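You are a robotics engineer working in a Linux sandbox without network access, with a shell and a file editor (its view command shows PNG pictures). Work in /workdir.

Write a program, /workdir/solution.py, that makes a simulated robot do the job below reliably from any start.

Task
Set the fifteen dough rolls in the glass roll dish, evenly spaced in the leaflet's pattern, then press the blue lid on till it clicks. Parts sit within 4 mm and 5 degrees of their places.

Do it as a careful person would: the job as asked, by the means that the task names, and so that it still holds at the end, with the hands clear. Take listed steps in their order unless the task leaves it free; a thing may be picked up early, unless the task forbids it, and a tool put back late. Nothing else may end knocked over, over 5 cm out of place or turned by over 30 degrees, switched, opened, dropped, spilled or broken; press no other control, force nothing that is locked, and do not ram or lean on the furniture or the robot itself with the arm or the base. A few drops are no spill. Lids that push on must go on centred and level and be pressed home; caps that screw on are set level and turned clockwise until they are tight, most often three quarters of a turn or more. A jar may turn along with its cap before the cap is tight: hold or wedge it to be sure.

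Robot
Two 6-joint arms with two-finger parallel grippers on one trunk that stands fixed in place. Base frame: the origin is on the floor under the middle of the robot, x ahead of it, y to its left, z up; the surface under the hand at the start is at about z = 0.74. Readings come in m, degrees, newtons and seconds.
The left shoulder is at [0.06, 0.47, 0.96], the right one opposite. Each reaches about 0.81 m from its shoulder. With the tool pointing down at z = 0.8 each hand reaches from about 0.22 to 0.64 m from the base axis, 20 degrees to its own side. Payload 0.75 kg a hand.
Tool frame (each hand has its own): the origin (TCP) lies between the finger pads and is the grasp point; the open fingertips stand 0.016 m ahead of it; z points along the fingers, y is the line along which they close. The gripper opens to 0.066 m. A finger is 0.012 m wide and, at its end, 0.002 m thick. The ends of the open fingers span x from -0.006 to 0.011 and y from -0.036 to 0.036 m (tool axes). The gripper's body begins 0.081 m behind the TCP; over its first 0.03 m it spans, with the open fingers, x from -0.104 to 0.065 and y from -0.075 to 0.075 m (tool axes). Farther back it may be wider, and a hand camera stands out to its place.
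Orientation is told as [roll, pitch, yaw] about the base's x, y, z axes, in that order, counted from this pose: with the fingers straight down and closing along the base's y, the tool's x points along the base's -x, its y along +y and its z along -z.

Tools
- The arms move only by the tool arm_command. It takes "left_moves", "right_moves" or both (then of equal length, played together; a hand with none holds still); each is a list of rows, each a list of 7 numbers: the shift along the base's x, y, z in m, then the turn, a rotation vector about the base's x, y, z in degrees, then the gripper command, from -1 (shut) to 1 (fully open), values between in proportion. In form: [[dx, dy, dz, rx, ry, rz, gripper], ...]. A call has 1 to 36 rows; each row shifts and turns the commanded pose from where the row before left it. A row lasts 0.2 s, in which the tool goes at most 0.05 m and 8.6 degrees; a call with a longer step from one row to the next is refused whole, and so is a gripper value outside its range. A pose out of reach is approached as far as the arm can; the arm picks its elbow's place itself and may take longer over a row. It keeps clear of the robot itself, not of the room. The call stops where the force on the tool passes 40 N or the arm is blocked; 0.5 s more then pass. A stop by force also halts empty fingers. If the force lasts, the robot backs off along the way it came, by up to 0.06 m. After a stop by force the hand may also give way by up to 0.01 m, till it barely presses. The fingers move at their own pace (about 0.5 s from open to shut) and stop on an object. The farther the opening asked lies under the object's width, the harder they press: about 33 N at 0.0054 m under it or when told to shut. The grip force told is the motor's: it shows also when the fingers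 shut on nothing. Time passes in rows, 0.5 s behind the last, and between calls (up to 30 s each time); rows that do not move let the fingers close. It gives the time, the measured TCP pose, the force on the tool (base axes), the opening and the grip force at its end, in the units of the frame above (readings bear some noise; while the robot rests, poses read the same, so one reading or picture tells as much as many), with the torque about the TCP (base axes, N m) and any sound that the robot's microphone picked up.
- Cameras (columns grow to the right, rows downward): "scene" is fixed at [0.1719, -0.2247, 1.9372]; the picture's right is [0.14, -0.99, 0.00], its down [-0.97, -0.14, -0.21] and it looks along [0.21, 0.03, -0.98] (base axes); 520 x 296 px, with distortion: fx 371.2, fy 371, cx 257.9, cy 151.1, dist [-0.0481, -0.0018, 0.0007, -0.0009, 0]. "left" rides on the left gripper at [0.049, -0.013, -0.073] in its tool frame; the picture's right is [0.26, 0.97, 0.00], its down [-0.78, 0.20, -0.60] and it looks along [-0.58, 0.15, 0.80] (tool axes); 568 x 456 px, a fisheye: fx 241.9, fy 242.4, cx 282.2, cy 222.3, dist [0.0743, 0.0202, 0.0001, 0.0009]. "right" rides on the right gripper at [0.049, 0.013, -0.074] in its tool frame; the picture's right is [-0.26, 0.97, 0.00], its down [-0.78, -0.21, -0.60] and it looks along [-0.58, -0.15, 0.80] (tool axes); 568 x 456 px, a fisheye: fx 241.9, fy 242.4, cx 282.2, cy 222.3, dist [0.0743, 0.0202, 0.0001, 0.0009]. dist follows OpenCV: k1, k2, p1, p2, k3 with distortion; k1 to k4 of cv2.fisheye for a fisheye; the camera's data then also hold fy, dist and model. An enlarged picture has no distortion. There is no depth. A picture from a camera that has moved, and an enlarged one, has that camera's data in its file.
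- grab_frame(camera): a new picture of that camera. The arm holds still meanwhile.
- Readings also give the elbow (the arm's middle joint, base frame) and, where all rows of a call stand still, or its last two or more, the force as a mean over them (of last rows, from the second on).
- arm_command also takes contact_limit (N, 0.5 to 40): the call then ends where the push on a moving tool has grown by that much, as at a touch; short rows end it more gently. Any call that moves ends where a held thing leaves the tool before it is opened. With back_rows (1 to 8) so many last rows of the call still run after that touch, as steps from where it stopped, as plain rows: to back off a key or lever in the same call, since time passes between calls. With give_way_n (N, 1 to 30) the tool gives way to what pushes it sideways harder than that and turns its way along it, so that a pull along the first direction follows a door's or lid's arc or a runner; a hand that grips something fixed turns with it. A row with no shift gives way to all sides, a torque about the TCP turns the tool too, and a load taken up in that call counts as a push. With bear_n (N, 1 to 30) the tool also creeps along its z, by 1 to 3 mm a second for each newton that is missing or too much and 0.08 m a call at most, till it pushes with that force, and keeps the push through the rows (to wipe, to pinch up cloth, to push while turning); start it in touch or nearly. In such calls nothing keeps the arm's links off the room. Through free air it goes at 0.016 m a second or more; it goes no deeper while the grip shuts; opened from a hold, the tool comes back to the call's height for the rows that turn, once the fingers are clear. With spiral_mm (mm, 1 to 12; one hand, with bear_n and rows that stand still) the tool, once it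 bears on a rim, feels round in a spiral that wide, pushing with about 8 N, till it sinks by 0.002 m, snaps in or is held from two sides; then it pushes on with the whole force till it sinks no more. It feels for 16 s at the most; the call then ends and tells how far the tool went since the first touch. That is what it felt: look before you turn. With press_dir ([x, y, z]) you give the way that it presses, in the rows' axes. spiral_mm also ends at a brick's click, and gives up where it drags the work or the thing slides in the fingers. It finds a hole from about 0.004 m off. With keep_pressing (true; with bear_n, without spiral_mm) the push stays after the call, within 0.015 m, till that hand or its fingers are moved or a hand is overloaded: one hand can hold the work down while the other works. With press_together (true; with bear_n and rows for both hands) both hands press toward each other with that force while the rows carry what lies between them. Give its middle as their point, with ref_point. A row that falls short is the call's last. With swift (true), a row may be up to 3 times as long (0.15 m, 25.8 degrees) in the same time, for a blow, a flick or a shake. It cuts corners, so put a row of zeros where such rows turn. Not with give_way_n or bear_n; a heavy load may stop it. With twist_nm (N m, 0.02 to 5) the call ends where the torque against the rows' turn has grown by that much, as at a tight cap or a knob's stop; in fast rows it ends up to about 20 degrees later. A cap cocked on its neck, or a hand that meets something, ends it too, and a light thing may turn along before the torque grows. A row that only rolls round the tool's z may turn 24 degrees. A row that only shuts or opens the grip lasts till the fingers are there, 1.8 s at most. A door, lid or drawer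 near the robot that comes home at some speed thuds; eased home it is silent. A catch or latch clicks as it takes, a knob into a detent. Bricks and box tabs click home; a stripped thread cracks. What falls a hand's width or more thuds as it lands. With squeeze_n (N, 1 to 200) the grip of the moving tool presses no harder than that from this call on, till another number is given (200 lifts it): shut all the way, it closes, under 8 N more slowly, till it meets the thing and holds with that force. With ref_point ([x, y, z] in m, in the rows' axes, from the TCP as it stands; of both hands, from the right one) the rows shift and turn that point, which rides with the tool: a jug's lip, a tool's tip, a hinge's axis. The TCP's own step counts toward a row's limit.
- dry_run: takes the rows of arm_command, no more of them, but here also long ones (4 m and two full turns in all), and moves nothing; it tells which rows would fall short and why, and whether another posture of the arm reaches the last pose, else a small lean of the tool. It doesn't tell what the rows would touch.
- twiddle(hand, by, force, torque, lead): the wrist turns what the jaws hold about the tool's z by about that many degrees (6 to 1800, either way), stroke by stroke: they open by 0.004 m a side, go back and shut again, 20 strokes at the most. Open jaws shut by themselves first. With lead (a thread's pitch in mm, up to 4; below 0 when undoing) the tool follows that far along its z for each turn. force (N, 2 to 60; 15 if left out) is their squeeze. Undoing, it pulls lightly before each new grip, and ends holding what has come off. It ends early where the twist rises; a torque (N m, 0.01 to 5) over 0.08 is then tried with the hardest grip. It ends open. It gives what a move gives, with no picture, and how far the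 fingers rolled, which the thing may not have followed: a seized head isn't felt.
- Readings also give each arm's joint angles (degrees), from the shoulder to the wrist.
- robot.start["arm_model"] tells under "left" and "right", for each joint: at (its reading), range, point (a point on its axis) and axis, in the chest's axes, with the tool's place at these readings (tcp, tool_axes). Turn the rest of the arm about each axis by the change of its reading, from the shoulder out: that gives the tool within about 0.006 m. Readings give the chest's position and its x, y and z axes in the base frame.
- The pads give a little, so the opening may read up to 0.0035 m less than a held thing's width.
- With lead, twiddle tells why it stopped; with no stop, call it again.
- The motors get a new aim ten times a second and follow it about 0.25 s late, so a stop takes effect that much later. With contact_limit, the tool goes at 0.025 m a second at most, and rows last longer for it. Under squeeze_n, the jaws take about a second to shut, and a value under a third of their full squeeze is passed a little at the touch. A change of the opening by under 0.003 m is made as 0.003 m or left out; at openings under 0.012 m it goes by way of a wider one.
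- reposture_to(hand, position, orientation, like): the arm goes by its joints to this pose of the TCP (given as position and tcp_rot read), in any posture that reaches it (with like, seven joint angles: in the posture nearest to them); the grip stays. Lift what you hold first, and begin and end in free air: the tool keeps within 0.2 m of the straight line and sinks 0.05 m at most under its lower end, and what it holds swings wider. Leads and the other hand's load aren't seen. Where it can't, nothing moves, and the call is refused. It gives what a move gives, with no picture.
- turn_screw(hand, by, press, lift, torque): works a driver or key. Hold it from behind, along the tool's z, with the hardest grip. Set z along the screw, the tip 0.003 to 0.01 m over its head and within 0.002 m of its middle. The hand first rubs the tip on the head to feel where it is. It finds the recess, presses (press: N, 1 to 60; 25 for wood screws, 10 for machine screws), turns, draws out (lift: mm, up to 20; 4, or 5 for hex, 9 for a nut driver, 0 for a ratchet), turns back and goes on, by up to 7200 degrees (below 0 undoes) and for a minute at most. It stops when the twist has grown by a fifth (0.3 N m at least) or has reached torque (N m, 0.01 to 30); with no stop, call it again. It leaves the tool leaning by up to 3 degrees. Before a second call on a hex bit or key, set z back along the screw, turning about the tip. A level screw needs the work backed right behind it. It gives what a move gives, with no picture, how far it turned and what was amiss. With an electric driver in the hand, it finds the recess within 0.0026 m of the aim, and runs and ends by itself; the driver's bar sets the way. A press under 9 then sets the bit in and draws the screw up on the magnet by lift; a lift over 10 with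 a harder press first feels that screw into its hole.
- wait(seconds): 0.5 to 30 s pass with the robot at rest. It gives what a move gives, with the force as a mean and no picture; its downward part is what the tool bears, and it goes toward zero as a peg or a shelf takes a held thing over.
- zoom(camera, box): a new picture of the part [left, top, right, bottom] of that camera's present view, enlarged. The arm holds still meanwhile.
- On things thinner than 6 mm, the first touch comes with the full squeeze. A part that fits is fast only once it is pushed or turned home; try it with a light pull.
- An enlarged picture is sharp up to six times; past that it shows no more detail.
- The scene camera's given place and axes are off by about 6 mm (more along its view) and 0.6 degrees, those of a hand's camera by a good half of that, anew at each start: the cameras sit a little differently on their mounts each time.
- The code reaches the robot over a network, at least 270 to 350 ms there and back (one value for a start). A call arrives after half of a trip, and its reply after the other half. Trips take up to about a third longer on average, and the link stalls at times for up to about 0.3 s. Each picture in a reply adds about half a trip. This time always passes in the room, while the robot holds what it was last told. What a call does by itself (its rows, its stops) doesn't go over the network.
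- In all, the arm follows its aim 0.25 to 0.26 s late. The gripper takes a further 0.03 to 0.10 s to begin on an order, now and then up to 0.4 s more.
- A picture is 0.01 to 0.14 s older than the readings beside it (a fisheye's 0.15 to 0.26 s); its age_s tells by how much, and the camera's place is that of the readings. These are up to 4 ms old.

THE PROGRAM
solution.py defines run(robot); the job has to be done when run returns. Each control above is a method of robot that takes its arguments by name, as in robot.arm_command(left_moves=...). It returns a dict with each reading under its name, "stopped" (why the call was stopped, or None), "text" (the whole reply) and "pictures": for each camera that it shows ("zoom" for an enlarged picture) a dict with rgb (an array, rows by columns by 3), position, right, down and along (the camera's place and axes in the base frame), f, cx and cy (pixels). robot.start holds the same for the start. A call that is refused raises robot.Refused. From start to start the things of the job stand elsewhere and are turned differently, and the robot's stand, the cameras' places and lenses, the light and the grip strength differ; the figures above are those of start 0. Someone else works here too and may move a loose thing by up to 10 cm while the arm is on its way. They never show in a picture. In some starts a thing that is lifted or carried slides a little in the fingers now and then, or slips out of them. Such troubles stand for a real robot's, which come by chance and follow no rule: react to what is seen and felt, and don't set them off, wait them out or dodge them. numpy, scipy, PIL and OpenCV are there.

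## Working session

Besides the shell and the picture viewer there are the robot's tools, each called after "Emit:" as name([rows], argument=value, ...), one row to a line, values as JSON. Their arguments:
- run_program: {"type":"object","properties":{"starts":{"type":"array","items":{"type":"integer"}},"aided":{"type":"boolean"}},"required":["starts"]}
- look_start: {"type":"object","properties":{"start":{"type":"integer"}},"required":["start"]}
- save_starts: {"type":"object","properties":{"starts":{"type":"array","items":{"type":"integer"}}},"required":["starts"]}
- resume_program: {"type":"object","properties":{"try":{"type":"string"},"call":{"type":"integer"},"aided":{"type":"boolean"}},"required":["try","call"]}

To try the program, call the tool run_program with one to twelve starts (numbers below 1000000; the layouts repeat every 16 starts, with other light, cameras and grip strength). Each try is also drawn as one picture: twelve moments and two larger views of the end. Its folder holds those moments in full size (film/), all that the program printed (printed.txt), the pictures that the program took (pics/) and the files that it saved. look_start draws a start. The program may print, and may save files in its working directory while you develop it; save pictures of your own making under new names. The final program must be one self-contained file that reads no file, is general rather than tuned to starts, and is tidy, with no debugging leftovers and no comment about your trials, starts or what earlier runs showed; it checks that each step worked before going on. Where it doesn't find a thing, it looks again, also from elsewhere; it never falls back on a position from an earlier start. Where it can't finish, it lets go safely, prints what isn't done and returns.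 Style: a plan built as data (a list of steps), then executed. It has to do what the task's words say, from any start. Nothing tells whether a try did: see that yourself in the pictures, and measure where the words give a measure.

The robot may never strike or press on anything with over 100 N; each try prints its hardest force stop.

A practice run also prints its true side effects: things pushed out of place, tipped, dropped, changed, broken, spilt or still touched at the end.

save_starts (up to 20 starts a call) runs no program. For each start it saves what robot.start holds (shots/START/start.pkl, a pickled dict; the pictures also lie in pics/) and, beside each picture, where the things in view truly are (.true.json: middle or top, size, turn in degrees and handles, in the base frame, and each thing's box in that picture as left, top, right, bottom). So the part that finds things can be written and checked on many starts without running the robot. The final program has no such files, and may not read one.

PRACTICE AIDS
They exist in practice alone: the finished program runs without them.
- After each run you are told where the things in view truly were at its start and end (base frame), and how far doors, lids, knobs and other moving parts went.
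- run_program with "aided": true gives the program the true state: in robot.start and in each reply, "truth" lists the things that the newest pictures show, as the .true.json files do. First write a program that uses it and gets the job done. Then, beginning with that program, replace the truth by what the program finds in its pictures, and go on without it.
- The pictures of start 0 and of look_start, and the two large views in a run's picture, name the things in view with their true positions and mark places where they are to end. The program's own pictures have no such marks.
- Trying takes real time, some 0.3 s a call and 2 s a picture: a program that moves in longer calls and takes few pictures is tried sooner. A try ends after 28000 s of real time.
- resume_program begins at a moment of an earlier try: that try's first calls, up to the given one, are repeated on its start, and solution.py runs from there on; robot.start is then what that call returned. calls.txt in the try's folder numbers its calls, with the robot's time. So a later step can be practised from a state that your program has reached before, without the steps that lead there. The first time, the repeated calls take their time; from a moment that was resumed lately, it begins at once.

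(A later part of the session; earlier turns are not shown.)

```bash
cd /workdir && ls -la . src dev && wc -l src/*.py && cat src/p1_arm.py src/p2_view.py
```

```text
.:
total 44
drwxr-xr-x 10 agent agent 4096 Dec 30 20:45 .
drwxr-xr-x 22 root  root  4096 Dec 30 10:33 ..
drwxr-xr-x  2 agent agent 4096 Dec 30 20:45 __pycache__
drwxr-xr-x  2 agent agent 4096 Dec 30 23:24 dev
drwxr-xr-x  2 agent agent 4096 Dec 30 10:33 pics
drwxr-xr-x 28 agent agent 4096 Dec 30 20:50 runs
drwxr-xr-x 18 agent agent 4096 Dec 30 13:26 shots
-rw-r--r--  1 agent agent 2201 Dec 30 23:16 solution.py
drwxr-xr-x  2 agent agent 4096 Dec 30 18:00 src
drwxr-xr-x  3 agent agent 4096 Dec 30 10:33 start0
drwxr-xr-x  2 agent agent 4096 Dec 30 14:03 view

dev:
total 552
drwxr-xr-x  2 agent agent   4096 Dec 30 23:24 .
drwxr-xr-x 10 agent agent   4096 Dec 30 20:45 ..
-rw-r--r--  1 agent agent  64736 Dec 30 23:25 _all.py
-rw-r--r--  1 agent agent   2737 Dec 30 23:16 an.py
-rw-r--r--  1 agent agent   1071 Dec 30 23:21 ax.py
-rw-r--r--  1 agent agent   1658 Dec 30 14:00 base.py
-rwxr-xr-x  1 agent agent    159 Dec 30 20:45 build.sh
-rw-r--r--  1 agent agent    449 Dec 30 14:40 calall.py
-rw-r--r--  1 agent agent   2272 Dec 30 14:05 cam.py
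-rw-r--r--  1 agent agent 159494 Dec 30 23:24 cand.pkl
-rw-r--r--  1 agent agent   1230 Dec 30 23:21 cand.py
-rw-r--r--  1 agent agent   1066 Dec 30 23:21 cand2.py
-rw-r--r--  1 agent agent    790 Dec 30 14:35 cover.py
-rw-r--r--  1 agent agent   1634 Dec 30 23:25 dry.py
-rw-r--r--  1 agent agent   2905 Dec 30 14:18 e1.py
-rw-r--r--  1 agent agent   2543 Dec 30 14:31 e2.py
-rw-r--r--  1 agent agent   1207 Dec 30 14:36 e3.py
-rw-r--r--  1 agent agent   1773 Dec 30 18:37 e4.py
-rw-r--r--  1 agent agent   2073 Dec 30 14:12 fit.py
-rw-r--r--  1 agent agent   1092 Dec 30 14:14 fric.py
-rw-r--r--  1 agent agent    785 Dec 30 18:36 jt.py
-rw-r--r--  1 agent agent    966 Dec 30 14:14 kin.py
-rw-r--r--  1 agent agent   1929 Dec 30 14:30 lagfit.py
-rw-r--r--  1 agent agent    696 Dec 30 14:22 lags.py
-rw-r--r--  1 agent agent  41679 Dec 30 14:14 layouts.pkl
-rw-r--r--  1 agent agent   1617 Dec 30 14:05 leaf.py
-rw-r--r--  1 agent agent   2011 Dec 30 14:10 leaf2.py
-rw-r--r--  1 agent agent   3718 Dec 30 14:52 lib.py
-rw-r--r--  1 agent agent    697 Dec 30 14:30 lid1.py
-rw-r--r--  1 agent agent   1083 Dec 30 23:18 lid2.py
-rw-r--r--  1 agent agent   1632 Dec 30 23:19 lid3.py
-rw-r--r--  1 agent agent    922 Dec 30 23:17 lidlog.py
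-rw-r--r--  1 agent agent    736 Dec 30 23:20 mk.py
-rw-r--r--  1 agent agent    562 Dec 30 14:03 mont.py
-rw-r--r--  1 agent agent   1064 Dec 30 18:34 ov.py
-rw-r--r--  1 agent agent   1936 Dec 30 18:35 pl.py
-rw-r--r--  1 agent agent   1600 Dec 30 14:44 plane.py
-rw-r--r--  1 agent agent   3358 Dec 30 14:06 pre.py
-rw-r--r--  1 agent agent   1608 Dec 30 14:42 prof.py
-rw-r--r--  1 agent agent   1385 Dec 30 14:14 reach.py
-rw-r--r--  1 agent agent   4302 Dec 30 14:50 rims.pkl
-rw-r--r--  1 agent agent   1875 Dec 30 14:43 ring0.py
-rw-r--r--  1 agent agent  20335 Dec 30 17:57 scenes.pkl
-rw-r--r--  1 agent agent   5638 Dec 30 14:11 sfm.py
-rw-r--r--  1 agent agent   2123 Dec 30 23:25 sv.py
-rw-r--r--  1 agent agent    990 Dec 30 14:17 t1.py
-rw-r--r--  1 agent agent    549 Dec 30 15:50 t10.py
-rw-r--r--  1 agent agent    480 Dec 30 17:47 t11.py
-rw-r--r--  1 agent agent   1311 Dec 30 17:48 t12.py
-rw-r--r--  1 agent agent   1201 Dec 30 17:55 t13.py
-rw-r--r--  1 agent agent   1203 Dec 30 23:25 t14.py
-rw-r--r--  1 agent agent    462 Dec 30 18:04 t15.py
-rw-r--r--  1 agent agent   1841 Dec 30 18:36 t16.py
-rw-r--r--  1 agent agent   1209 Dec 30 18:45 t17.py
-rw-r--r--  1 agent agent   1839 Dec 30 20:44 t18.py
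-rw-r--r--  1 agent agent    603 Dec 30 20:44 t19.py
-rw-r--r--  1 agent agent    839 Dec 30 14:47 t2.py
-rw-r--r--  1 agent agent   2972 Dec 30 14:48 t3.py
-rw-r--r--  1 agent agent   2032 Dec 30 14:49 t4.py
-rw-r--r--  1 agent agent    867 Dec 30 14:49 t5.py
-rw-r--r--  1 agent agent   2401 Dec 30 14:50 t6.py
-rw-r--r--  1 agent agent   1068 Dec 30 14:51 t7.py
-rw-r--r--  1 agent agent   1446 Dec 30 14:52 t8.py
-rw-r--r--  1 agent agent    527 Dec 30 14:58 t9.py
-rw-r--r--  1 agent agent   1448 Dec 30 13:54 tile.py
-rw-r--r--  1 agent agent    920 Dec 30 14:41 tilts.py
-rw-r--r--  1 agent agent    593 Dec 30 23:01 tr.py
-rw-r--r--  1 agent agent   3021 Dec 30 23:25 wrap.py
-rw-r--r--  1 agent agent    876 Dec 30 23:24 z.py

src:
total 88
drwxr-xr-x  2 agent agent  4096 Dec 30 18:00 .
drwxr-xr-x 10 agent agent  4096 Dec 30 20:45 ..
-rw-r--r--  1 agent agent 10557 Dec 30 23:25 p1_arm.py
-rw-r--r--  1 agent agent  8459 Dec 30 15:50 p2_view.py
-rw-r--r--  1 agent agent  6985 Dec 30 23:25 p3_find.py
-rw-r--r--  1 agent agent  5593 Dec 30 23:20 p4_rims.py
-rw-r--r--  1 agent agent 10317 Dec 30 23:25 p5_scene.py
-rw-r--r--  1 agent agent  4566 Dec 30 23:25 p6_plan.py
-rw-r--r--  1 agent agent 18259 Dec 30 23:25 p7_job.py
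  224 src/p1_arm.py
  151 src/p2_view.py
  121 src/p3_find.py
  101 src/p4_rims.py
  189 src/p5_scene.py
   89 src/p6_plan.py
  388 src/p7_job.py
 1263 total
"""Set fifteen dough rolls in the glass dish in the leaflet's pattern and press the lid on.

Lengths are in metres and angles in radians. Points are in the base frame, levelled on the
table. A pose is the vector [x, y, z, lean about x, lean about y, spin].
"""
import itertools
from collections import namedtuple
from dataclasses import dataclass
from functools import partial

import cv2
import numpy as np
from scipy import ndimage
from scipy.optimize import linear_sum_assignment
from scipy.spatial.transform import Rotation

DOWN = np.diag([-1.0, 1.0, -1.0])
UP = np.array([0.0, 0.0, 1.0])
OPEN = 0.066
FINGERTIP = 0.016

TABLE = 0.74
BOARD_TOP = TABLE + 0.012
DISH_RIM = TABLE + 0.055
DISH_DEPTH = 0.05
RADIUS = 0.022  # a roll is a ball of this radius, cut flat at FOOT below its centre
FOOT = 0.014


class Trouble(Exception):
    """A step could not be done."""


# ---------------------------------------------------------------- geometry

def turn(vector):
    return cv2.Rodrigues(np.asarray(vector, float))[0]


def turn_vector(matrix):
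    return Rotation.from_matrix(matrix).as_rotvec()


def unit(vectors):
    return vectors / (np.linalg.norm(vectors, axis=-1, keepdims=True) + 1e-12)


def distance(one, other):
    return np.linalg.norm(np.subtract(one, other), axis=-1)


def lattice(*spans):
    return np.stack(np.meshgrid(*spans, indexing="ij"), -1)


def attitude(pose):
    """The tool's axes, as columns, at a pose."""
    return turn([pose[3], pose[4], 0.0]) @ turn(UP * pose[5]) @ DOWN


def pose_of(axes, point, rough_spin):
    """The pose of a tool with these axes, with its spin within half a turn of the rough one."""
    lean = unit(np.cross(axes[:, 2], UP)) * np.arccos(np.clip(-axes[2, 2], -1, 1))
    spin = turn_vector(turn(-lean) @ axes @ DOWN)[2]
    return np.r_[point, lean[:2], spin + 2 * np.pi * np.round((rough_spin - spin) / (2 * np.pi))]


def in_degrees(x, y, z, lean_x=0.0, lean_y=0.0, spin=0.0):
    return np.r_[x, y, z, np.radians([lean_x, lean_y, spin])]


def shifted(pose, shift):
    return np.r_[pose[:3] + shift, pose[3:]]


# -------------------------------------------------------------------- arms

class Arm:
    """One arm: its kinematics, the errors of its readings and the friction in its joints."""

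    JOINTS = [0, 1, 3, 4, 5, 6]
    STICKING = np.radians([0.25, 1.35, 0.85, 0.35, 0.45, 0.35])
    SPARE = np.radians([8, 5, 18, 8, 5, 8])
    BY_WRIST, BY_ELBOW = [0, 1, 4], [0, 1, 2]  # the joints that make small corrections
    SAG = 0.007

    def __init__(self, robot, hand):
        self.robot, self.hand = robot, hand
        model = robot.start["arm_model"][hand]
        chest = np.array(robot.start["chest axes"]).T
        origin = np.array(robot.start["chest position"])
        self.home = np.radians(model["at"])[self.JOINTS]
        self.limits = np.radians(model["range"])[self.JOINTS]
        self.origins = np.array(model["point"])[self.JOINTS] @ chest.T + origin
        self.axes = unit(np.array(model["axis"])[self.JOINTS] @ chest.T)
        self.home_point = chest @ model["tcp"] + origin
        self.home_axes = Rotation.from_matrix(chest @ np.array(model["tool_axes"]).T).as_matrix()
        self.shoulder = self.origins[1]
        self.side = np.sign(self.shoulder[1])
        self.offsets, self.mount = np.zeros(6), np.zeros(6)
        self.stand = np.eye(3), np.zeros(3)
        self.opening, self.heard = OPEN, ""
        self.load, self.load_axis = None, None  # what the fingers hold, and a held roll's axis in the tool frame
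        self.read(robot.start)
        self.order = self.solve(DOWN, self.tool()[1] + UP * self.SAG, self.joints)
        self.lag_up, self.lag_down = (self.order - self.joints + sign * self.STICKING / 2 for sign in (1, -1))

    def chain(self, joints, stand=(np.eye(3), np.zeros(3))):
        """The tool's axes and place, and each joint's place and axis."""
        (rotation, shift), origins, axes = stand, [], []
        for origin, axis, angle in zip(self.origins, self.axes, joints - self.home):
            origins.append(rotation @ origin + shift)
            axes.append(rotation @ axis)
            step = turn(axes[-1] * angle)
            rotation, shift = step @ rotation, step @ (shift - origins[-1]) + origins[-1]
        return rotation @ self.home_axes, rotation @ self.home_point + shift, np.array(origins), np.array(axes)

    def solve(self, axes, point, joints):
        """The joint angles near `joints` at which the readings would show the tool so, or None."""
        for _ in range(25):
            now_axes, now_point, origins, joint_axes = self.chain(joints)
            error = np.r_[point - now_point, turn_vector(axes @ now_axes.T)]
            if np.abs(error).max() < 1e-5:
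                return joints
            jacobian = np.r_[np.cross(joint_axes, now_point - origins).T, joint_axes.T]
            step = np.linalg.lstsq(jacobian, error, rcond=None)[0]
            joints = joints + step / max(1.0, np.abs(step).max() / 0.4)
        return None

    def joints_at(self, pose, near=None):
        """The joint readings at which the tool truly has this pose, or None."""
        if near is None:
            way = pose[:2] - self.shoulder[:2]
            heading = -self.side * np.arctan2(way[1], way[0])
            near = np.array([heading, 0.3, 1.5, 0.0, 1.3, heading + self.side * pose[5]])
        rotation, shift = self.stand
        joints = self.solve(rotation.T @ attitude(pose), (pose[:3] - shift) @ rotation, near + self.offsets)
        return None if joints is None else joints - self.offsets

    def reaches(self, pose):
        joints = self.joints_at(pose)
        return joints is not None and joints[4] > 0.45 and abs(joints[3]) < 0.9 and bool(
            np.all((joints > self.limits[:, 0] + self.SPARE) & (joints < self.limits[:, 1] - self.SPARE)))

    def read(self, reply):
        rough = np.radians(reply[self.hand + "_joint angles"])[self.JOINTS]
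        axes = Rotation.from_euler("xyz", reply[self.hand + "_tcp_rot"], degrees=True).as_matrix() @ DOWN
        fine = self.solve(axes, np.array(reply[self.hand + "_position"]), rough)
        self.joints = rough if fine is None else fine
        self.width = reply[self.hand + "_width"]
        self.heard += str(reply.get("heard", ""))

    def tool(self):
        """Where the tool truly is: its axes and its place."""
        return self.chain(self.joints + self.offsets, self.stand)[:2]

    def pose(self):
        return pose_of(*self.tool(), self.side * (self.joints[5] - self.joints[0]))

    def send(self, orders, **options):
        """Play commanded joint angles as rows, and learn from how the joints trail them."""
        before = self.joints
        for first in range(0, len(orders), 36):
            path = [self.chain(order)[:2] for order in [self.order] + orders[first:first + 36]]
            rows = [np.r_[end - start, np.degrees(turn_vector(after @ axes.T)), 2 * self.opening / OPEN - 1]
                    for (axes, start), (after, end) in zip(path, path[1:])]
            try:
                reply = self.robot.arm_command(**{self.hand + "_moves": np.round(rows, 6).tolist()}, **options)
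            except self.robot.Refused as refusal:
                raise Trouble(f"a move of the {self.hand} arm was refused: {refusal}") from None
            self.read(reply)
            self.order = orders[first + len(rows) - 1]
            if reply["stopped"]:
                self.order = self.joints + (self.lag_up + self.lag_down) / 2
                raise Trouble(f"the {self.hand} arm was stopped: {reply['stopped']}")
        lag, moved = self.order - self.joints, self.joints - before
        rose, fell = moved > np.radians(0.12), moved < -np.radians(0.12)
        self.lag_up = np.where(rose, lag, np.where(fell, lag + self.STICKING, np.maximum(self.lag_up, lag)))
        self.lag_down = np.where(fell, lag, np.where(rose, lag - self.STICKING, np.minimum(self.lag_down, lag)))

    def lag_toward(self, way, lag):
        """How far each command must lead its joint for the joint to go this way; still joints keep `lag`."""
        return np.where(np.abs(way) < np.radians(0.02), lag, np.where(way > 0, self.lag_up, self.lag_down))

    def move(self, *poses, pace=0.03, rest=1):
        """Go through the poses on straight lines; `pace` is the mean length of a row."""
        start, joints, lag, orders = self.pose(), self.joints, self.order - self.joints, []
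        for pose in poses:
            change = pose - start
            count = int(max(np.linalg.norm(change[:3]) / pace, np.linalg.norm(change[3:]) / np.radians(5.5))) + 2
            for part in np.arange(1, count + 1) / count:
                ahead = self.joints_at(start + change * (part - 0.05 * np.sin(2 * np.pi * part)), joints)
                if ahead is None:
                    raise Trouble(f"the {self.hand} hand cannot reach {np.round(pose[:3], 3)}")
                lag = lag + np.clip(self.lag_toward(ahead - joints, lag) - lag, -0.012, 0.012)
                joints, orders = ahead, orders + [ahead + lag]
            start = pose
        self.send(orders + orders[-1:] * rest)

    def trim(self, point, across=0.0007, upright=0.001, tries=9):
        """Nudge the tool against its friction till it is at the point; only three nudges may go down."""
        downward = 0
        for _ in range(tries):
            _, now, origins, axes = self.chain(self.joints + self.offsets, self.stand)
            error = point - now
            error[2] *= abs(error[2]) > upright and (error[2] > 0 or downward < 3)
            downward += error[2] < 0
            if np.linalg.norm(error[:2]) < across and not error[2]:
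                break
            way, levers = np.zeros(6), np.cross(axes, now - origins)
            by_wrist = 2.5 * abs(np.linalg.det(levers[self.BY_WRIST])) > abs(np.linalg.det(levers[self.BY_ELBOW]))
            joints = self.BY_WRIST if by_wrist else self.BY_ELBOW
            way[joints] = np.linalg.solve(levers[joints].T, error)
            way /= max(1.0, np.abs(way).max() / np.radians(2))
            self.send([self.joints + way + self.lag_toward(way, self.order - self.joints)] * 3)
        if distance(point, self.tool()[1]) > 0.003 + max(across, upright):
            raise Trouble(f"the {self.hand} hand does not get to {np.round(point, 3)}")

    def set_fingers(self, opening, **options):
        self.opening = opening
        self.send([self.order] * 2, **options)

    def look(self):
        return View(self.robot.grab_frame(camera=self.hand)["pictures"][self.hand], self)


# ---------------------------------------------------------------- pictures

def finger_slices(width, margin=0.0):
    """Outlines across both fingers, from tip to root, in the tool frame: [finger, slice, point, xyz]."""
    back = np.r_[np.linspace(0.0, 0.066, 12), 0.08, 0.097][:, None]
    half = np.minimum(0.0065 + 0.33 * back, 0.029) + margin
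    inner, outer = 0.07 * back - margin, np.minimum(0.0025 + 0.37 * back, 0.022) + margin
    across = np.tile(np.linspace(-1, 1, 5), 2)
    outside = np.repeat([False, True], 5)
    depth = FINGERTIP - back + margin * (back == 0) + 0 * across
    finger = np.stack([0.001 + half * across, width / 2 + np.where(outside, outer, inner), depth], -1)
    return np.array([finger, finger * [1, -1, 1]])


class View:
    """A picture from a hand's fisheye camera, with the camera's true place."""

    def __init__(self, picture, arm):
        self.rgb, self.arm, self.joints, self.width = picture["rgb"], arm, arm.joints, arm.width
        self.tone = cv2.GaussianBlur(np.log(self.rgb.astype(np.float32) + 20), (0, 0), 0.8)
        self.focal = np.array([picture["f"], picture.get("fy", picture["f"])])
        self.middle = np.array([picture["cx"], picture["cy"]])
        self.bend = np.r_[picture["dist"][3::-1], 1.0]
        axes, point = arm.chain(arm.joints)[:2]
        told = Rotation.from_matrix(np.array([picture[name] for name in ("right", "down", "along")]).T)
        self.on_tool = axes.T @ told.as_matrix(), axes.T @ (picture["position"] - point)
        self.settle()

    def placed(self, offsets, mount):
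        axes, point = self.arm.chain(self.joints + offsets, self.arm.stand)[:2]
        return axes @ turn(mount[:3]) @ self.on_tool[0], point + axes @ (self.on_tool[1] + mount[3:])

    def settle(self, margin=0.002):
        """Take over the arm's calibration, and mark the pixels that show neither gripper nor lens rim."""
        self.axes, self.position = self.placed(self.arm.offsets, self.arm.mount)
        self.tool_axes, self.tool_point = self.arm.chain(self.joints + self.arm.offsets, self.arm.stand)[:2]
        height, width = self.rgb.shape[:2]
        rays = self.rays(np.stack(np.meshgrid(np.arange(0, width, 4) + 1.5, np.arange(0, height, 4) + 1.5), -1))
        clear = (rays @ self.axes[:, 2] > 0.47) & (rays @ self.tool_axes[:, 2] > 0.2)
        self.clear = cv2.resize(clear.astype(np.uint8), (width, height), interpolation=cv2.INTER_NEAREST)
        self.clear[[0, 1, -2, -1]] = self.clear[:, [0, 1, -2, -1]] = 0
        for finger in self.project(finger_slices(self.width, margin) @ self.tool_axes.T + self.tool_point):
            for pair in zip(finger, finger[1:]):
                cv2.fillConvexPoly(self.clear, cv2.convexHull(np.vstack(pair).round().astype(np.int32)), 0)

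    def project(self, points):
        local = (points - self.position) @ self.axes
        off_axis = np.hypot(local[..., 0], local[..., 1]) + 1e-12
        angle = np.arctan2(off_axis, local[..., 2])
        scale = angle * np.polyval(self.bend, angle ** 2) / off_axis
        return local[..., :2] * scale[..., None] * self.focal + self.middle

    def rays(self, pixels):
        flat = (pixels - self.middle) / self.focal
        angles = np.linspace(0.0, 1.6, 400)
        angle = np.interp(np.linalg.norm(flat, axis=-1), angles * np.polyval(self.bend, angles ** 2), angles)
        return np.concatenate([unit(flat) * np.sin(angle)[..., None], np.cos(angle)[..., None]], -1) @ self.axes.T

    def sample(self, image, points):
        """The image's values where the points show, and whether they do show."""
        pixels = self.project(points).astype(np.float32).reshape(-1, points.shape[-2], 2)
        values = cv2.remap(image, pixels, None, cv2.INTER_LINEAR)
        seen = cv2.remap(self.clear, pixels, None, cv2.INTER_NEAREST) > 0
        return values.reshape(points.shape[:-1] + image.shape[2:]), seen.reshape(points.shape[:-1])

    def slopes(self, image, points, normals, steps):
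        """How the image changes per pixel along each normal, and where that can be seen."""
        values, seen = self.sample(image, points[:, None] + normals[:, None] * steps[:, None])
        pixels_per_step = (steps[1] - steps[0]) * self.focal[0] / distance(points, self.position)
        slopes = np.gradient(values, axis=1).T / pixels_per_step
        return (slopes * seen.T).T, seen


# ------------------------------------------------------------- calibration

def match_features(views):
    """Features that two views share: the views' numbers, and the rays in each camera's own axes."""
    sift, features, matches = cv2.SIFT_create(nfeatures=800, contrastThreshold=0.012), {}, []
    for number, view in enumerate(views):
        view.settle(margin=0.006)
        spots, looks = sift.detectAndCompute(cv2.cvtColor(view.rgb, cv2.COLOR_RGB2GRAY), view.clear)
        if len(spots) >= 10:
            pixels = np.array([spot.pt for spot in spots]) - 0.25
            features[number] = view.rays(pixels) @ view.axes, unit(np.sqrt(looks)).astype(np.float32)
    for (first, one), (second, other) in itertools.combinations(features.items(), 2):
        gaps = 1 - one[1] @ other[1].T
        best, (nearest, runner_up) = gaps.argmin(1), np.partition(gaps, 1, axis=1)[:, :2].T
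        good = (nearest < 0.55 * runner_up) & (gaps.argmin(0)[best] == np.arange(len(best)))
        matches.append(np.c_[np.tile([first, second], (good.sum(), 1)), one[0][good], other[0][best[good]]])
    matches = np.vstack(matches)
    return matches[:, :2].astype(int), matches[:, 2:].reshape(-1, 2, 3)


def levelling(points):
    """The turn and shift that lay the plane of most points, the floury board's top, level at its height."""
    points = points[np.abs(points[:, 2] - BOARD_TOP) < 0.02]
    if len(points) < 100:
        raise Trouble("too little of the board was seen to level the arms on it")
    middle = np.median(points, axis=0)
    terms, heights = np.c_[points[:, :2] - middle[:2], np.ones(len(points))], points[:, 2] - middle[2]
    plane = np.zeros(3)
    for scale in np.geomspace(0.005, 0.0015, 15):
        weights = np.exp(-((heights - terms @ plane) / scale) ** 2 / 2)
        plane = np.linalg.solve(terms.T * weights @ terms, terms.T @ (weights * heights))
    rotation = turn([-plane[1], plane[0], 0.0])
    return rotation, np.r_[middle[:2], BOARD_TOP] - rotation @ (middle + UP * plane[2])


def calibrate(arms, views):
    """Find the joints' zero errors and the cameras' mounts that make matched rays meet.

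    Returns the points in which the rays meet.
    """
    for arm in arms:
        arm.stand = np.eye(3), np.zeros(3)
    pairs, rays = match_features(views)
    spread = np.tile(np.r_[np.radians([2, 1, 1, 4, 3, 0.7]), [0.008] * 3, [0.004] * 3], len(arms))

    def lines(values):
        errors = dict(zip(arms, (values * spread).reshape(-1, 2, 6)))
        axes, places = map(np.array, zip(*(view.placed(*errors[view.arm]) for view in views)))
        return np.einsum("mkij,mkj->mki", axes[pairs], rays), places[pairs]

    def misses(values):
        ways, places = lines(values)
        normals = np.cross(ways, unit(places[:, 1] - places[:, 0])[:, None])
        miss = (normals[:, 0] * ways[:, 1]).sum(1) / np.sqrt((normals ** 2).sum((1, 2)) + 1e-4)
        return miss * views[0].focal[0]

    values, prior = np.zeros(len(spread)), np.eye(len(spread))
    for scale in (12, 8, 5, 3, 2, 1.2, 0.8, 0.5, 0.4, 0.4, 0.4, 0.4):
        miss = misses(values)
        slopes = np.array([misses(values + 1e-3 * step) - miss for step in prior]).T / 1e-3
        weights = 1 / (1 + (miss / (2 * scale)) ** 2) ** 2 / scale ** 2 / 20
        values -= np.linalg.solve(slopes.T * weights @ slopes + prior, slopes.T @ (weights * miss) + values)
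    good = np.abs(misses(values)) < 0.6
    if good.mean() < 0.4:
        raise Trouble("the hands' pictures do not agree with each other")
    ways, places = lines(values)
    normal = np.cross(ways[:, 0], ways[:, 1])
    size = np.linalg.norm(normal, axis=1) + 1e-9
    reach = (np.cross(places[:, 1] - places[:, 0], ways[:, 1]) * normal).sum(1) / size ** 2
    points = (places[:, 0] + ways[:, 0] * reach[:, None])[good & (reach > 0.1) & (size > 0.15)]
    stand = levelling(points)
    for arm, (offsets, mount) in zip(arms, (values * spread).reshape(-1, 2, 6)):
        arm.offsets, arm.mount, arm.stand = offsets, mount, stand
    for view in views:
        view.settle()
    return points @ stand[0].T + stand[1]
```

```bash
cd /workdir && cat src/p3_find.py src/p4_rims.py
```

```text
# ---------------------------------------------------------- outline fitting

class Edges:
    """Edge strengths at even steps across an outline, one row for each of its points."""

    def __init__(self, strengths, steps):
        self.strengths, self.steps = strengths, steps

    def under(self, offsets):
        """The strength at each point when the points lie at these offsets."""
        where = np.clip((offsets - self.steps[0]) / (self.steps[1] - self.steps[0]), 0, len(self.steps) - 1.001)
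        rows, index = np.arange(len(self.strengths)), where.astype(int)
        low, high = self.strengths[rows, index], self.strengths[rows, index + 1]
        return low + (high - low) * (where - index)

    def settle(self, slopes, spread, change, base=0.0, scales=(0.002, 0.0015, 0.001, 0.001, 0.0007, 0.0007, 0.0007)):
        """The change near `change` that draws the outline onto its edges; `spread` bounds it softly."""
        for scale in scales:
            gaps = (self.steps - (base + slopes @ change)[:, None]) / scale
            pull = np.maximum(self.strengths, 0) ** 3 * np.exp(-gaps ** 2 / 2)
            targets = pull @ self.steps / (pull.sum(1) + 1e-9) - base
            weights = pull.max(1) / 0.002 ** 2
            scaled = slopes * spread
            change = spread * np.linalg.solve(scaled.T * weights @ scaled + np.eye(len(spread)),
                                              scaled.T @ (weights * targets))
        return change


# ------------------------------------------------------------------- rolls

def roll_outline(normals, sights, axes):
    """How far from its centre the silhouette of a roll with each of these axes lies along each normal."""
    upward, tipped = axes @ normals.T, np.abs(axes @ sights.T)
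    cut = np.arctan2(tipped, upward) - np.arccos(-FOOT / np.maximum(RADIUS * np.hypot(upward, tipped), FOOT))
    return RADIUS * np.cos(np.where(upward < -FOOT / RADIUS, cut, 0.0))


def facing(view, centre, count):
    """Directions all round the line of sight to a point, and that line's own direction."""
    sight = unit(centre - view.position)
    side = unit(np.cross(sight, view.axes[:, 1]))
    angles = np.linspace(0, 2 * np.pi, count, endpoint=False)[:, None]
    return np.cos(angles) * side + np.sin(angles) * np.cross(sight, side), sight


def roll_edges(views, centre, span=0.012):
    """The edges round a roll's silhouettes, with the outward normal and the line of sight of each."""
    steps = RADIUS + np.arange(-span, span + 1e-6, 0.0005)
    strengths, normals, sights = [np.zeros((0, len(steps)))], [np.zeros((0, 3))], [np.zeros((0, 3))]
    for view in views:
        tip = RADIUS / distance(centre, view.position)
        if not 0.04 < tip < 0.5:
            continue
        round_it, sight = facing(view, centre, 36)
        outward = round_it * np.sqrt(1 - tip ** 2) - tip * sight
        slopes, seen = view.slopes(view.tone, np.tile(centre, (36, 1)), outward, steps)
        shown = seen[:, np.abs(steps - RADIUS) < 0.003].all(1)
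        if shown.sum() >= 10:
            size = np.linalg.norm(2.5 * slopes - 1.5 * slopes.mean(-1, keepdims=True), axis=-1)
            size = ndimage.gaussian_filter1d(size[shown], 1.0, axis=1)
            strengths.append(size / (size.max(1, keepdims=True) + 0.03))
            normals.append(outward[shown])
            sights.append(unit(centre + RADIUS * outward[shown] - view.position))
    return Edges(np.vstack(strengths), steps), np.vstack(normals), np.vstack(sights)


def fit_roll(views, centre, search=0.006, rise=0.006, axis=UP):
    """Lay a roll on its silhouettes: its centre, how well they match, and how many full rings were seen."""
    spread = np.array([search, search, rise])
    grid = lattice(*(np.linspace(-size, size, 9) if size > 0.0015 else [0.0] for size in spread)).reshape(-1, 3)
    for span, changes in ((0.007 + 1.5 * search, grid), (0.008, np.zeros((1, 3)))):
        edges, normals, sights = roll_edges(views, centre, span)
        if not len(normals):
            return centre, 0.0, 0.0
        base = roll_outline(normals, sights, axis)
        change = changes[edges.under(base + changes @ normals.T).mean(1).argmax()]
        change = edges.settle(normals, spread, change, base)
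        centre = centre + change
    offsets = base + normals @ change
    contrast = edges.under(offsets) - (edges.under(offsets - 0.004) + edges.under(offsets + 0.004)) / 2
    return centre, contrast.mean(), len(normals) / 36


def fit_axis(views, centre, least_tilt):
    """The direction from a roll's flat foot to its crown, by where the silhouettes fall short of a ball's."""
    axes = unit(lattice(*[np.linspace(-1, 1, 7) + 0.01] * 3).reshape(-1, 3))
    axes = axes[axes[:, 2] < np.cos(least_tilt)]
    changes = lattice(*[np.linspace(-0.004, 0.004, 5)] * 2, [-0.002, 0.0, 0.002]).reshape(-1, 3)
    edges, normals, sights = roll_edges(views, centre, 0.014)
    outlines = roll_outline(normals, sights, axes)
    scores = np.max([edges.under(outlines + normals @ change).mean(1) for change in changes], axis=0)
    return unit(np.exp((scores - scores.max()) / 0.004) * (axes @ axes[scores.argmax()] > 0.7) @ axes)


def roll_candidates(views, count=70):
    """Places where many edges of the pictures could belong to one roll's silhouette, likeliest first."""
    corner, cell, shape = np.array([0.16, -0.9]), 0.003, (190, 490)
    levels = TABLE + FOOT + np.array([0.0, 0.006, 0.012, 0.019, 0.026])
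    votes = np.zeros((len(levels),) + shape)
    for view in views:
        tone = 2.5 * view.tone - 1.5 * view.tone.mean(-1, keepdims=True)
        slopes = [cv2.Sobel(tone, cv2.CV_32F, *way, scale=1 / 8) for way in ((1, 0), (0, 1))]
        strongest = np.hypot(*slopes).argmax(-1)[..., None]
        slopes = [np.take_along_axis(slope, strongest, -1)[..., 0] for slope in slopes]
        edges = cv2.Canny(*((1000 * slope).astype(np.int16) for slope in slopes), 15, 30, L2gradient=True)
        rows, columns = np.nonzero(edges * view.clear)
        pixels, along = np.c_[columns, rows], np.c_[-slopes[1][rows, columns], slopes[0][rows, columns]]
        rays = view.rays(pixels)
        normals = unit(np.cross(rays, view.rays(pixels + unit(along))))
        for (number, level), sign in itertools.product(enumerate(levels), (1, -1)):
            starts = view.position + sign * RADIUS * normals
            reach = (level - starts[:, 2]) / np.minimum(rays[:, 2], -1e-3)
            cells = np.round((starts[:, :2] + reach[:, None] * rays[:, :2] - corner) / cell).astype(int)
            good = (reach < 0.45) & (cells >= 0).all(1) & (cells < shape).all(1)
            np.add.at(votes[number], tuple(cells[good].T), reach[good])
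    votes = ndimage.gaussian_filter(votes, (0, 1, 1)) - ndimage.gaussian_filter(votes, (0, 4, 4))
    peaks = np.argwhere(votes == ndimage.maximum_filter(votes, (7, 9, 9)))
    peaks = peaks[np.argsort(-votes[tuple(peaks.T)])[:count]]
    return np.c_[corner + cell * peaks[:, 1:], levels[peaks[:, 0]]]


# ----------------------------------------------------- board, dish and lid

@dataclass
class Placement:
    """Where a flat thing is: its axes, with x along its length, and its middle."""

    axes: np.ndarray
    middle: np.ndarray

    @property
    def yaw(self):
        return np.arctan2(self.axes[1, 0], self.axes[0, 0])

    def changed(self, change):
        return Placement(turn(change[3:]) @ self.axes, self.middle + change[:3])

    def local(self, points):
        return (points - self.middle) @ self.axes

    def world(self, points):
        return points @ self.axes.T + self.middle


class Rim:
    """The outer edge of the board, the dish or the lid, which is brighter inside than outside in `shade`.

    A camera outside of it sees the edge's underside at `low`; any other sees its top at `high`,
    or higher by `arch` at the two ends.
    """

    def __init__(self, quarter, wider, low, high, shade, faint, arch=0.0):
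        half = np.r_[quarter, quarter[::-1] * [-1, 1]]
        corners = np.r_[half, half[-2::-1] * [1, -1]]
        lengths = np.r_[0, np.cumsum(distance(corners[1:], corners[:-1]))]
        spots = np.linspace(0, lengths[-1], 160, endpoint=False)
        points = np.c_[np.interp(spots, lengths, corners[:, 0]), np.interp(spots, lengths, corners[:, 1]), 0 * spots]
        self.tangents = unit(np.roll(points, -1, 0) - np.roll(points, 1, 0))
        self.normals = np.cross(self.tangents, UP)
        self.points = points + wider * self.normals
        self.half = self.points.max(0)[:2]
        self.low, self.high = low, high + arch * np.abs(self.normals[:, 0])
        self.shade, self.faint = np.float32(shade), faint

    def edges(self, views, placement, span):
        """The edges across the outline, and how each point moves across it as the thing shifts and turns."""
        steps = np.arange(-span, span + 1e-6, 0.0005)
        strengths, slopes = [np.zeros((0, len(steps)))], [np.zeros((0, 6))]
        for view in views:
            outside = ((placement.local(view.position) - self.points) * self.normals).sum(1) > 0
            points = placement.world(self.points + np.where(outside, self.low, self.high)[:, None] * UP)
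            sight = points - view.position
            outward = unit(np.cross(sight, self.tangents @ placement.axes.T))
            rise, seen = view.slopes(view.tone @ self.shade, points, outward, steps)
            shown = seen[:, np.abs(steps) < 0.003].all(1) & (distance(sight, 0) < 0.45) & (unit(sight)[:, 2] < -0.3)
            drop = -ndimage.gaussian_filter1d(rise, 1.0, axis=1)
            strengths.append((drop / (np.abs(drop).max(1, keepdims=True) + self.faint))[shown])
            slopes.append(np.c_[outward, np.cross(points - placement.middle, outward)][shown])
        return Edges(np.vstack(strengths), steps), np.vstack(slopes)

    def fit(self, views, placement, search=0.006, rise=0.0005, tilt=0.0005):
        """Lay the outline on its edges: the placement, how well they match, and how many full outlines were seen."""
        spread = np.array([search, search, rise, tilt, tilt, search / 0.2])
        for span, grid in ((0.006 + 2 * search, np.linspace(-1, 1, 9)), (0.006, [0.0])):
            edges, slopes = self.edges(views, placement, span)
            if not len(slopes):
                return placement, 0.0, 0.0
            changes = lattice(grid, grid, [0], [0], [0], grid).reshape(-1, 6) * spread
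            change = edges.settle(slopes, spread, changes[edges.under(changes @ slopes.T).mean(1).argmax()])
            placement = placement.changed(change)
        return placement, edges.under(slopes @ change).mean(), len(slopes) / len(self.points)

    def find(self, views, height):
        """Search the whole table for the thing standing level at this height."""
        cell = 0.003
        ground = lattice(np.arange(0.05, 0.85, cell), np.arange(-1.1, 0.6, cell), [height + self.high.min()])[:, :, 0]
        total, count = 0.0, 0.0
        for view in views:
            shade = view.tone @ self.shade
            detail, seen = view.sample(np.tanh((shade - cv2.GaussianBlur(shade, (0, 0), 4)) / self.faint / 3), ground)
            seen &= distance(ground, view.position) < 0.45
            total, count = total + detail * seen, count + seen
        detail, finds = np.float32(total / (count + 1)), []
        for yaw in np.radians(np.arange(0, 180, 2)):
            axes, stencil = turn(UP * yaw), np.zeros((151, 151), np.float32)
            for sign in (1, -1):
                cells = np.round((self.points - sign * cell * self.normals) @ axes.T / cell).astype(int) + 75
                np.add.at(stencil, (cells[:, 0], cells[:, 1]), sign)
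            match = cv2.filter2D(detail, -1, stencil, borderType=cv2.BORDER_CONSTANT)
            spot = ground.reshape(-1, 3)[match.argmax()]
            finds.append((match.max(), Placement(axes, np.r_[spot[:2], height])))
        return self.fit(views, max(finds, key=lambda find: find[0])[1], rise=0.002, tilt=0.003)


BOARD_QUARTER = np.array([(180.5, 0), (180.5, 112.5)]) / 1000
DISH_QUARTER = np.array([(196.7, 0), (196.2, 15), (195.2, 30), (193, 46), (189.5, 62), (185.4, 76), (179.2, 88.5),
                         (173, 96.2), (160.3, 107.2), (154.3, 112), (145.8, 116.3), (135, 118.7), (120, 119)]) / 1000
BOARD = Rim(BOARD_QUARTER, wider=0.0, low=-0.012, high=0.0, shade=[1.0, 0.0, -1.0], faint=0.03)
DISH = Rim(DISH_QUARTER, wider=0.0, low=-0.0015, high=0.0, shade=[0.3, 0.4, 0.3], faint=0.012)
LID = Rim(DISH_QUARTER, wider=0.006, low=0.002, high=0.010, shade=[-1.0, 0.0, 1.0], faint=0.03, arch=0.0037)
```

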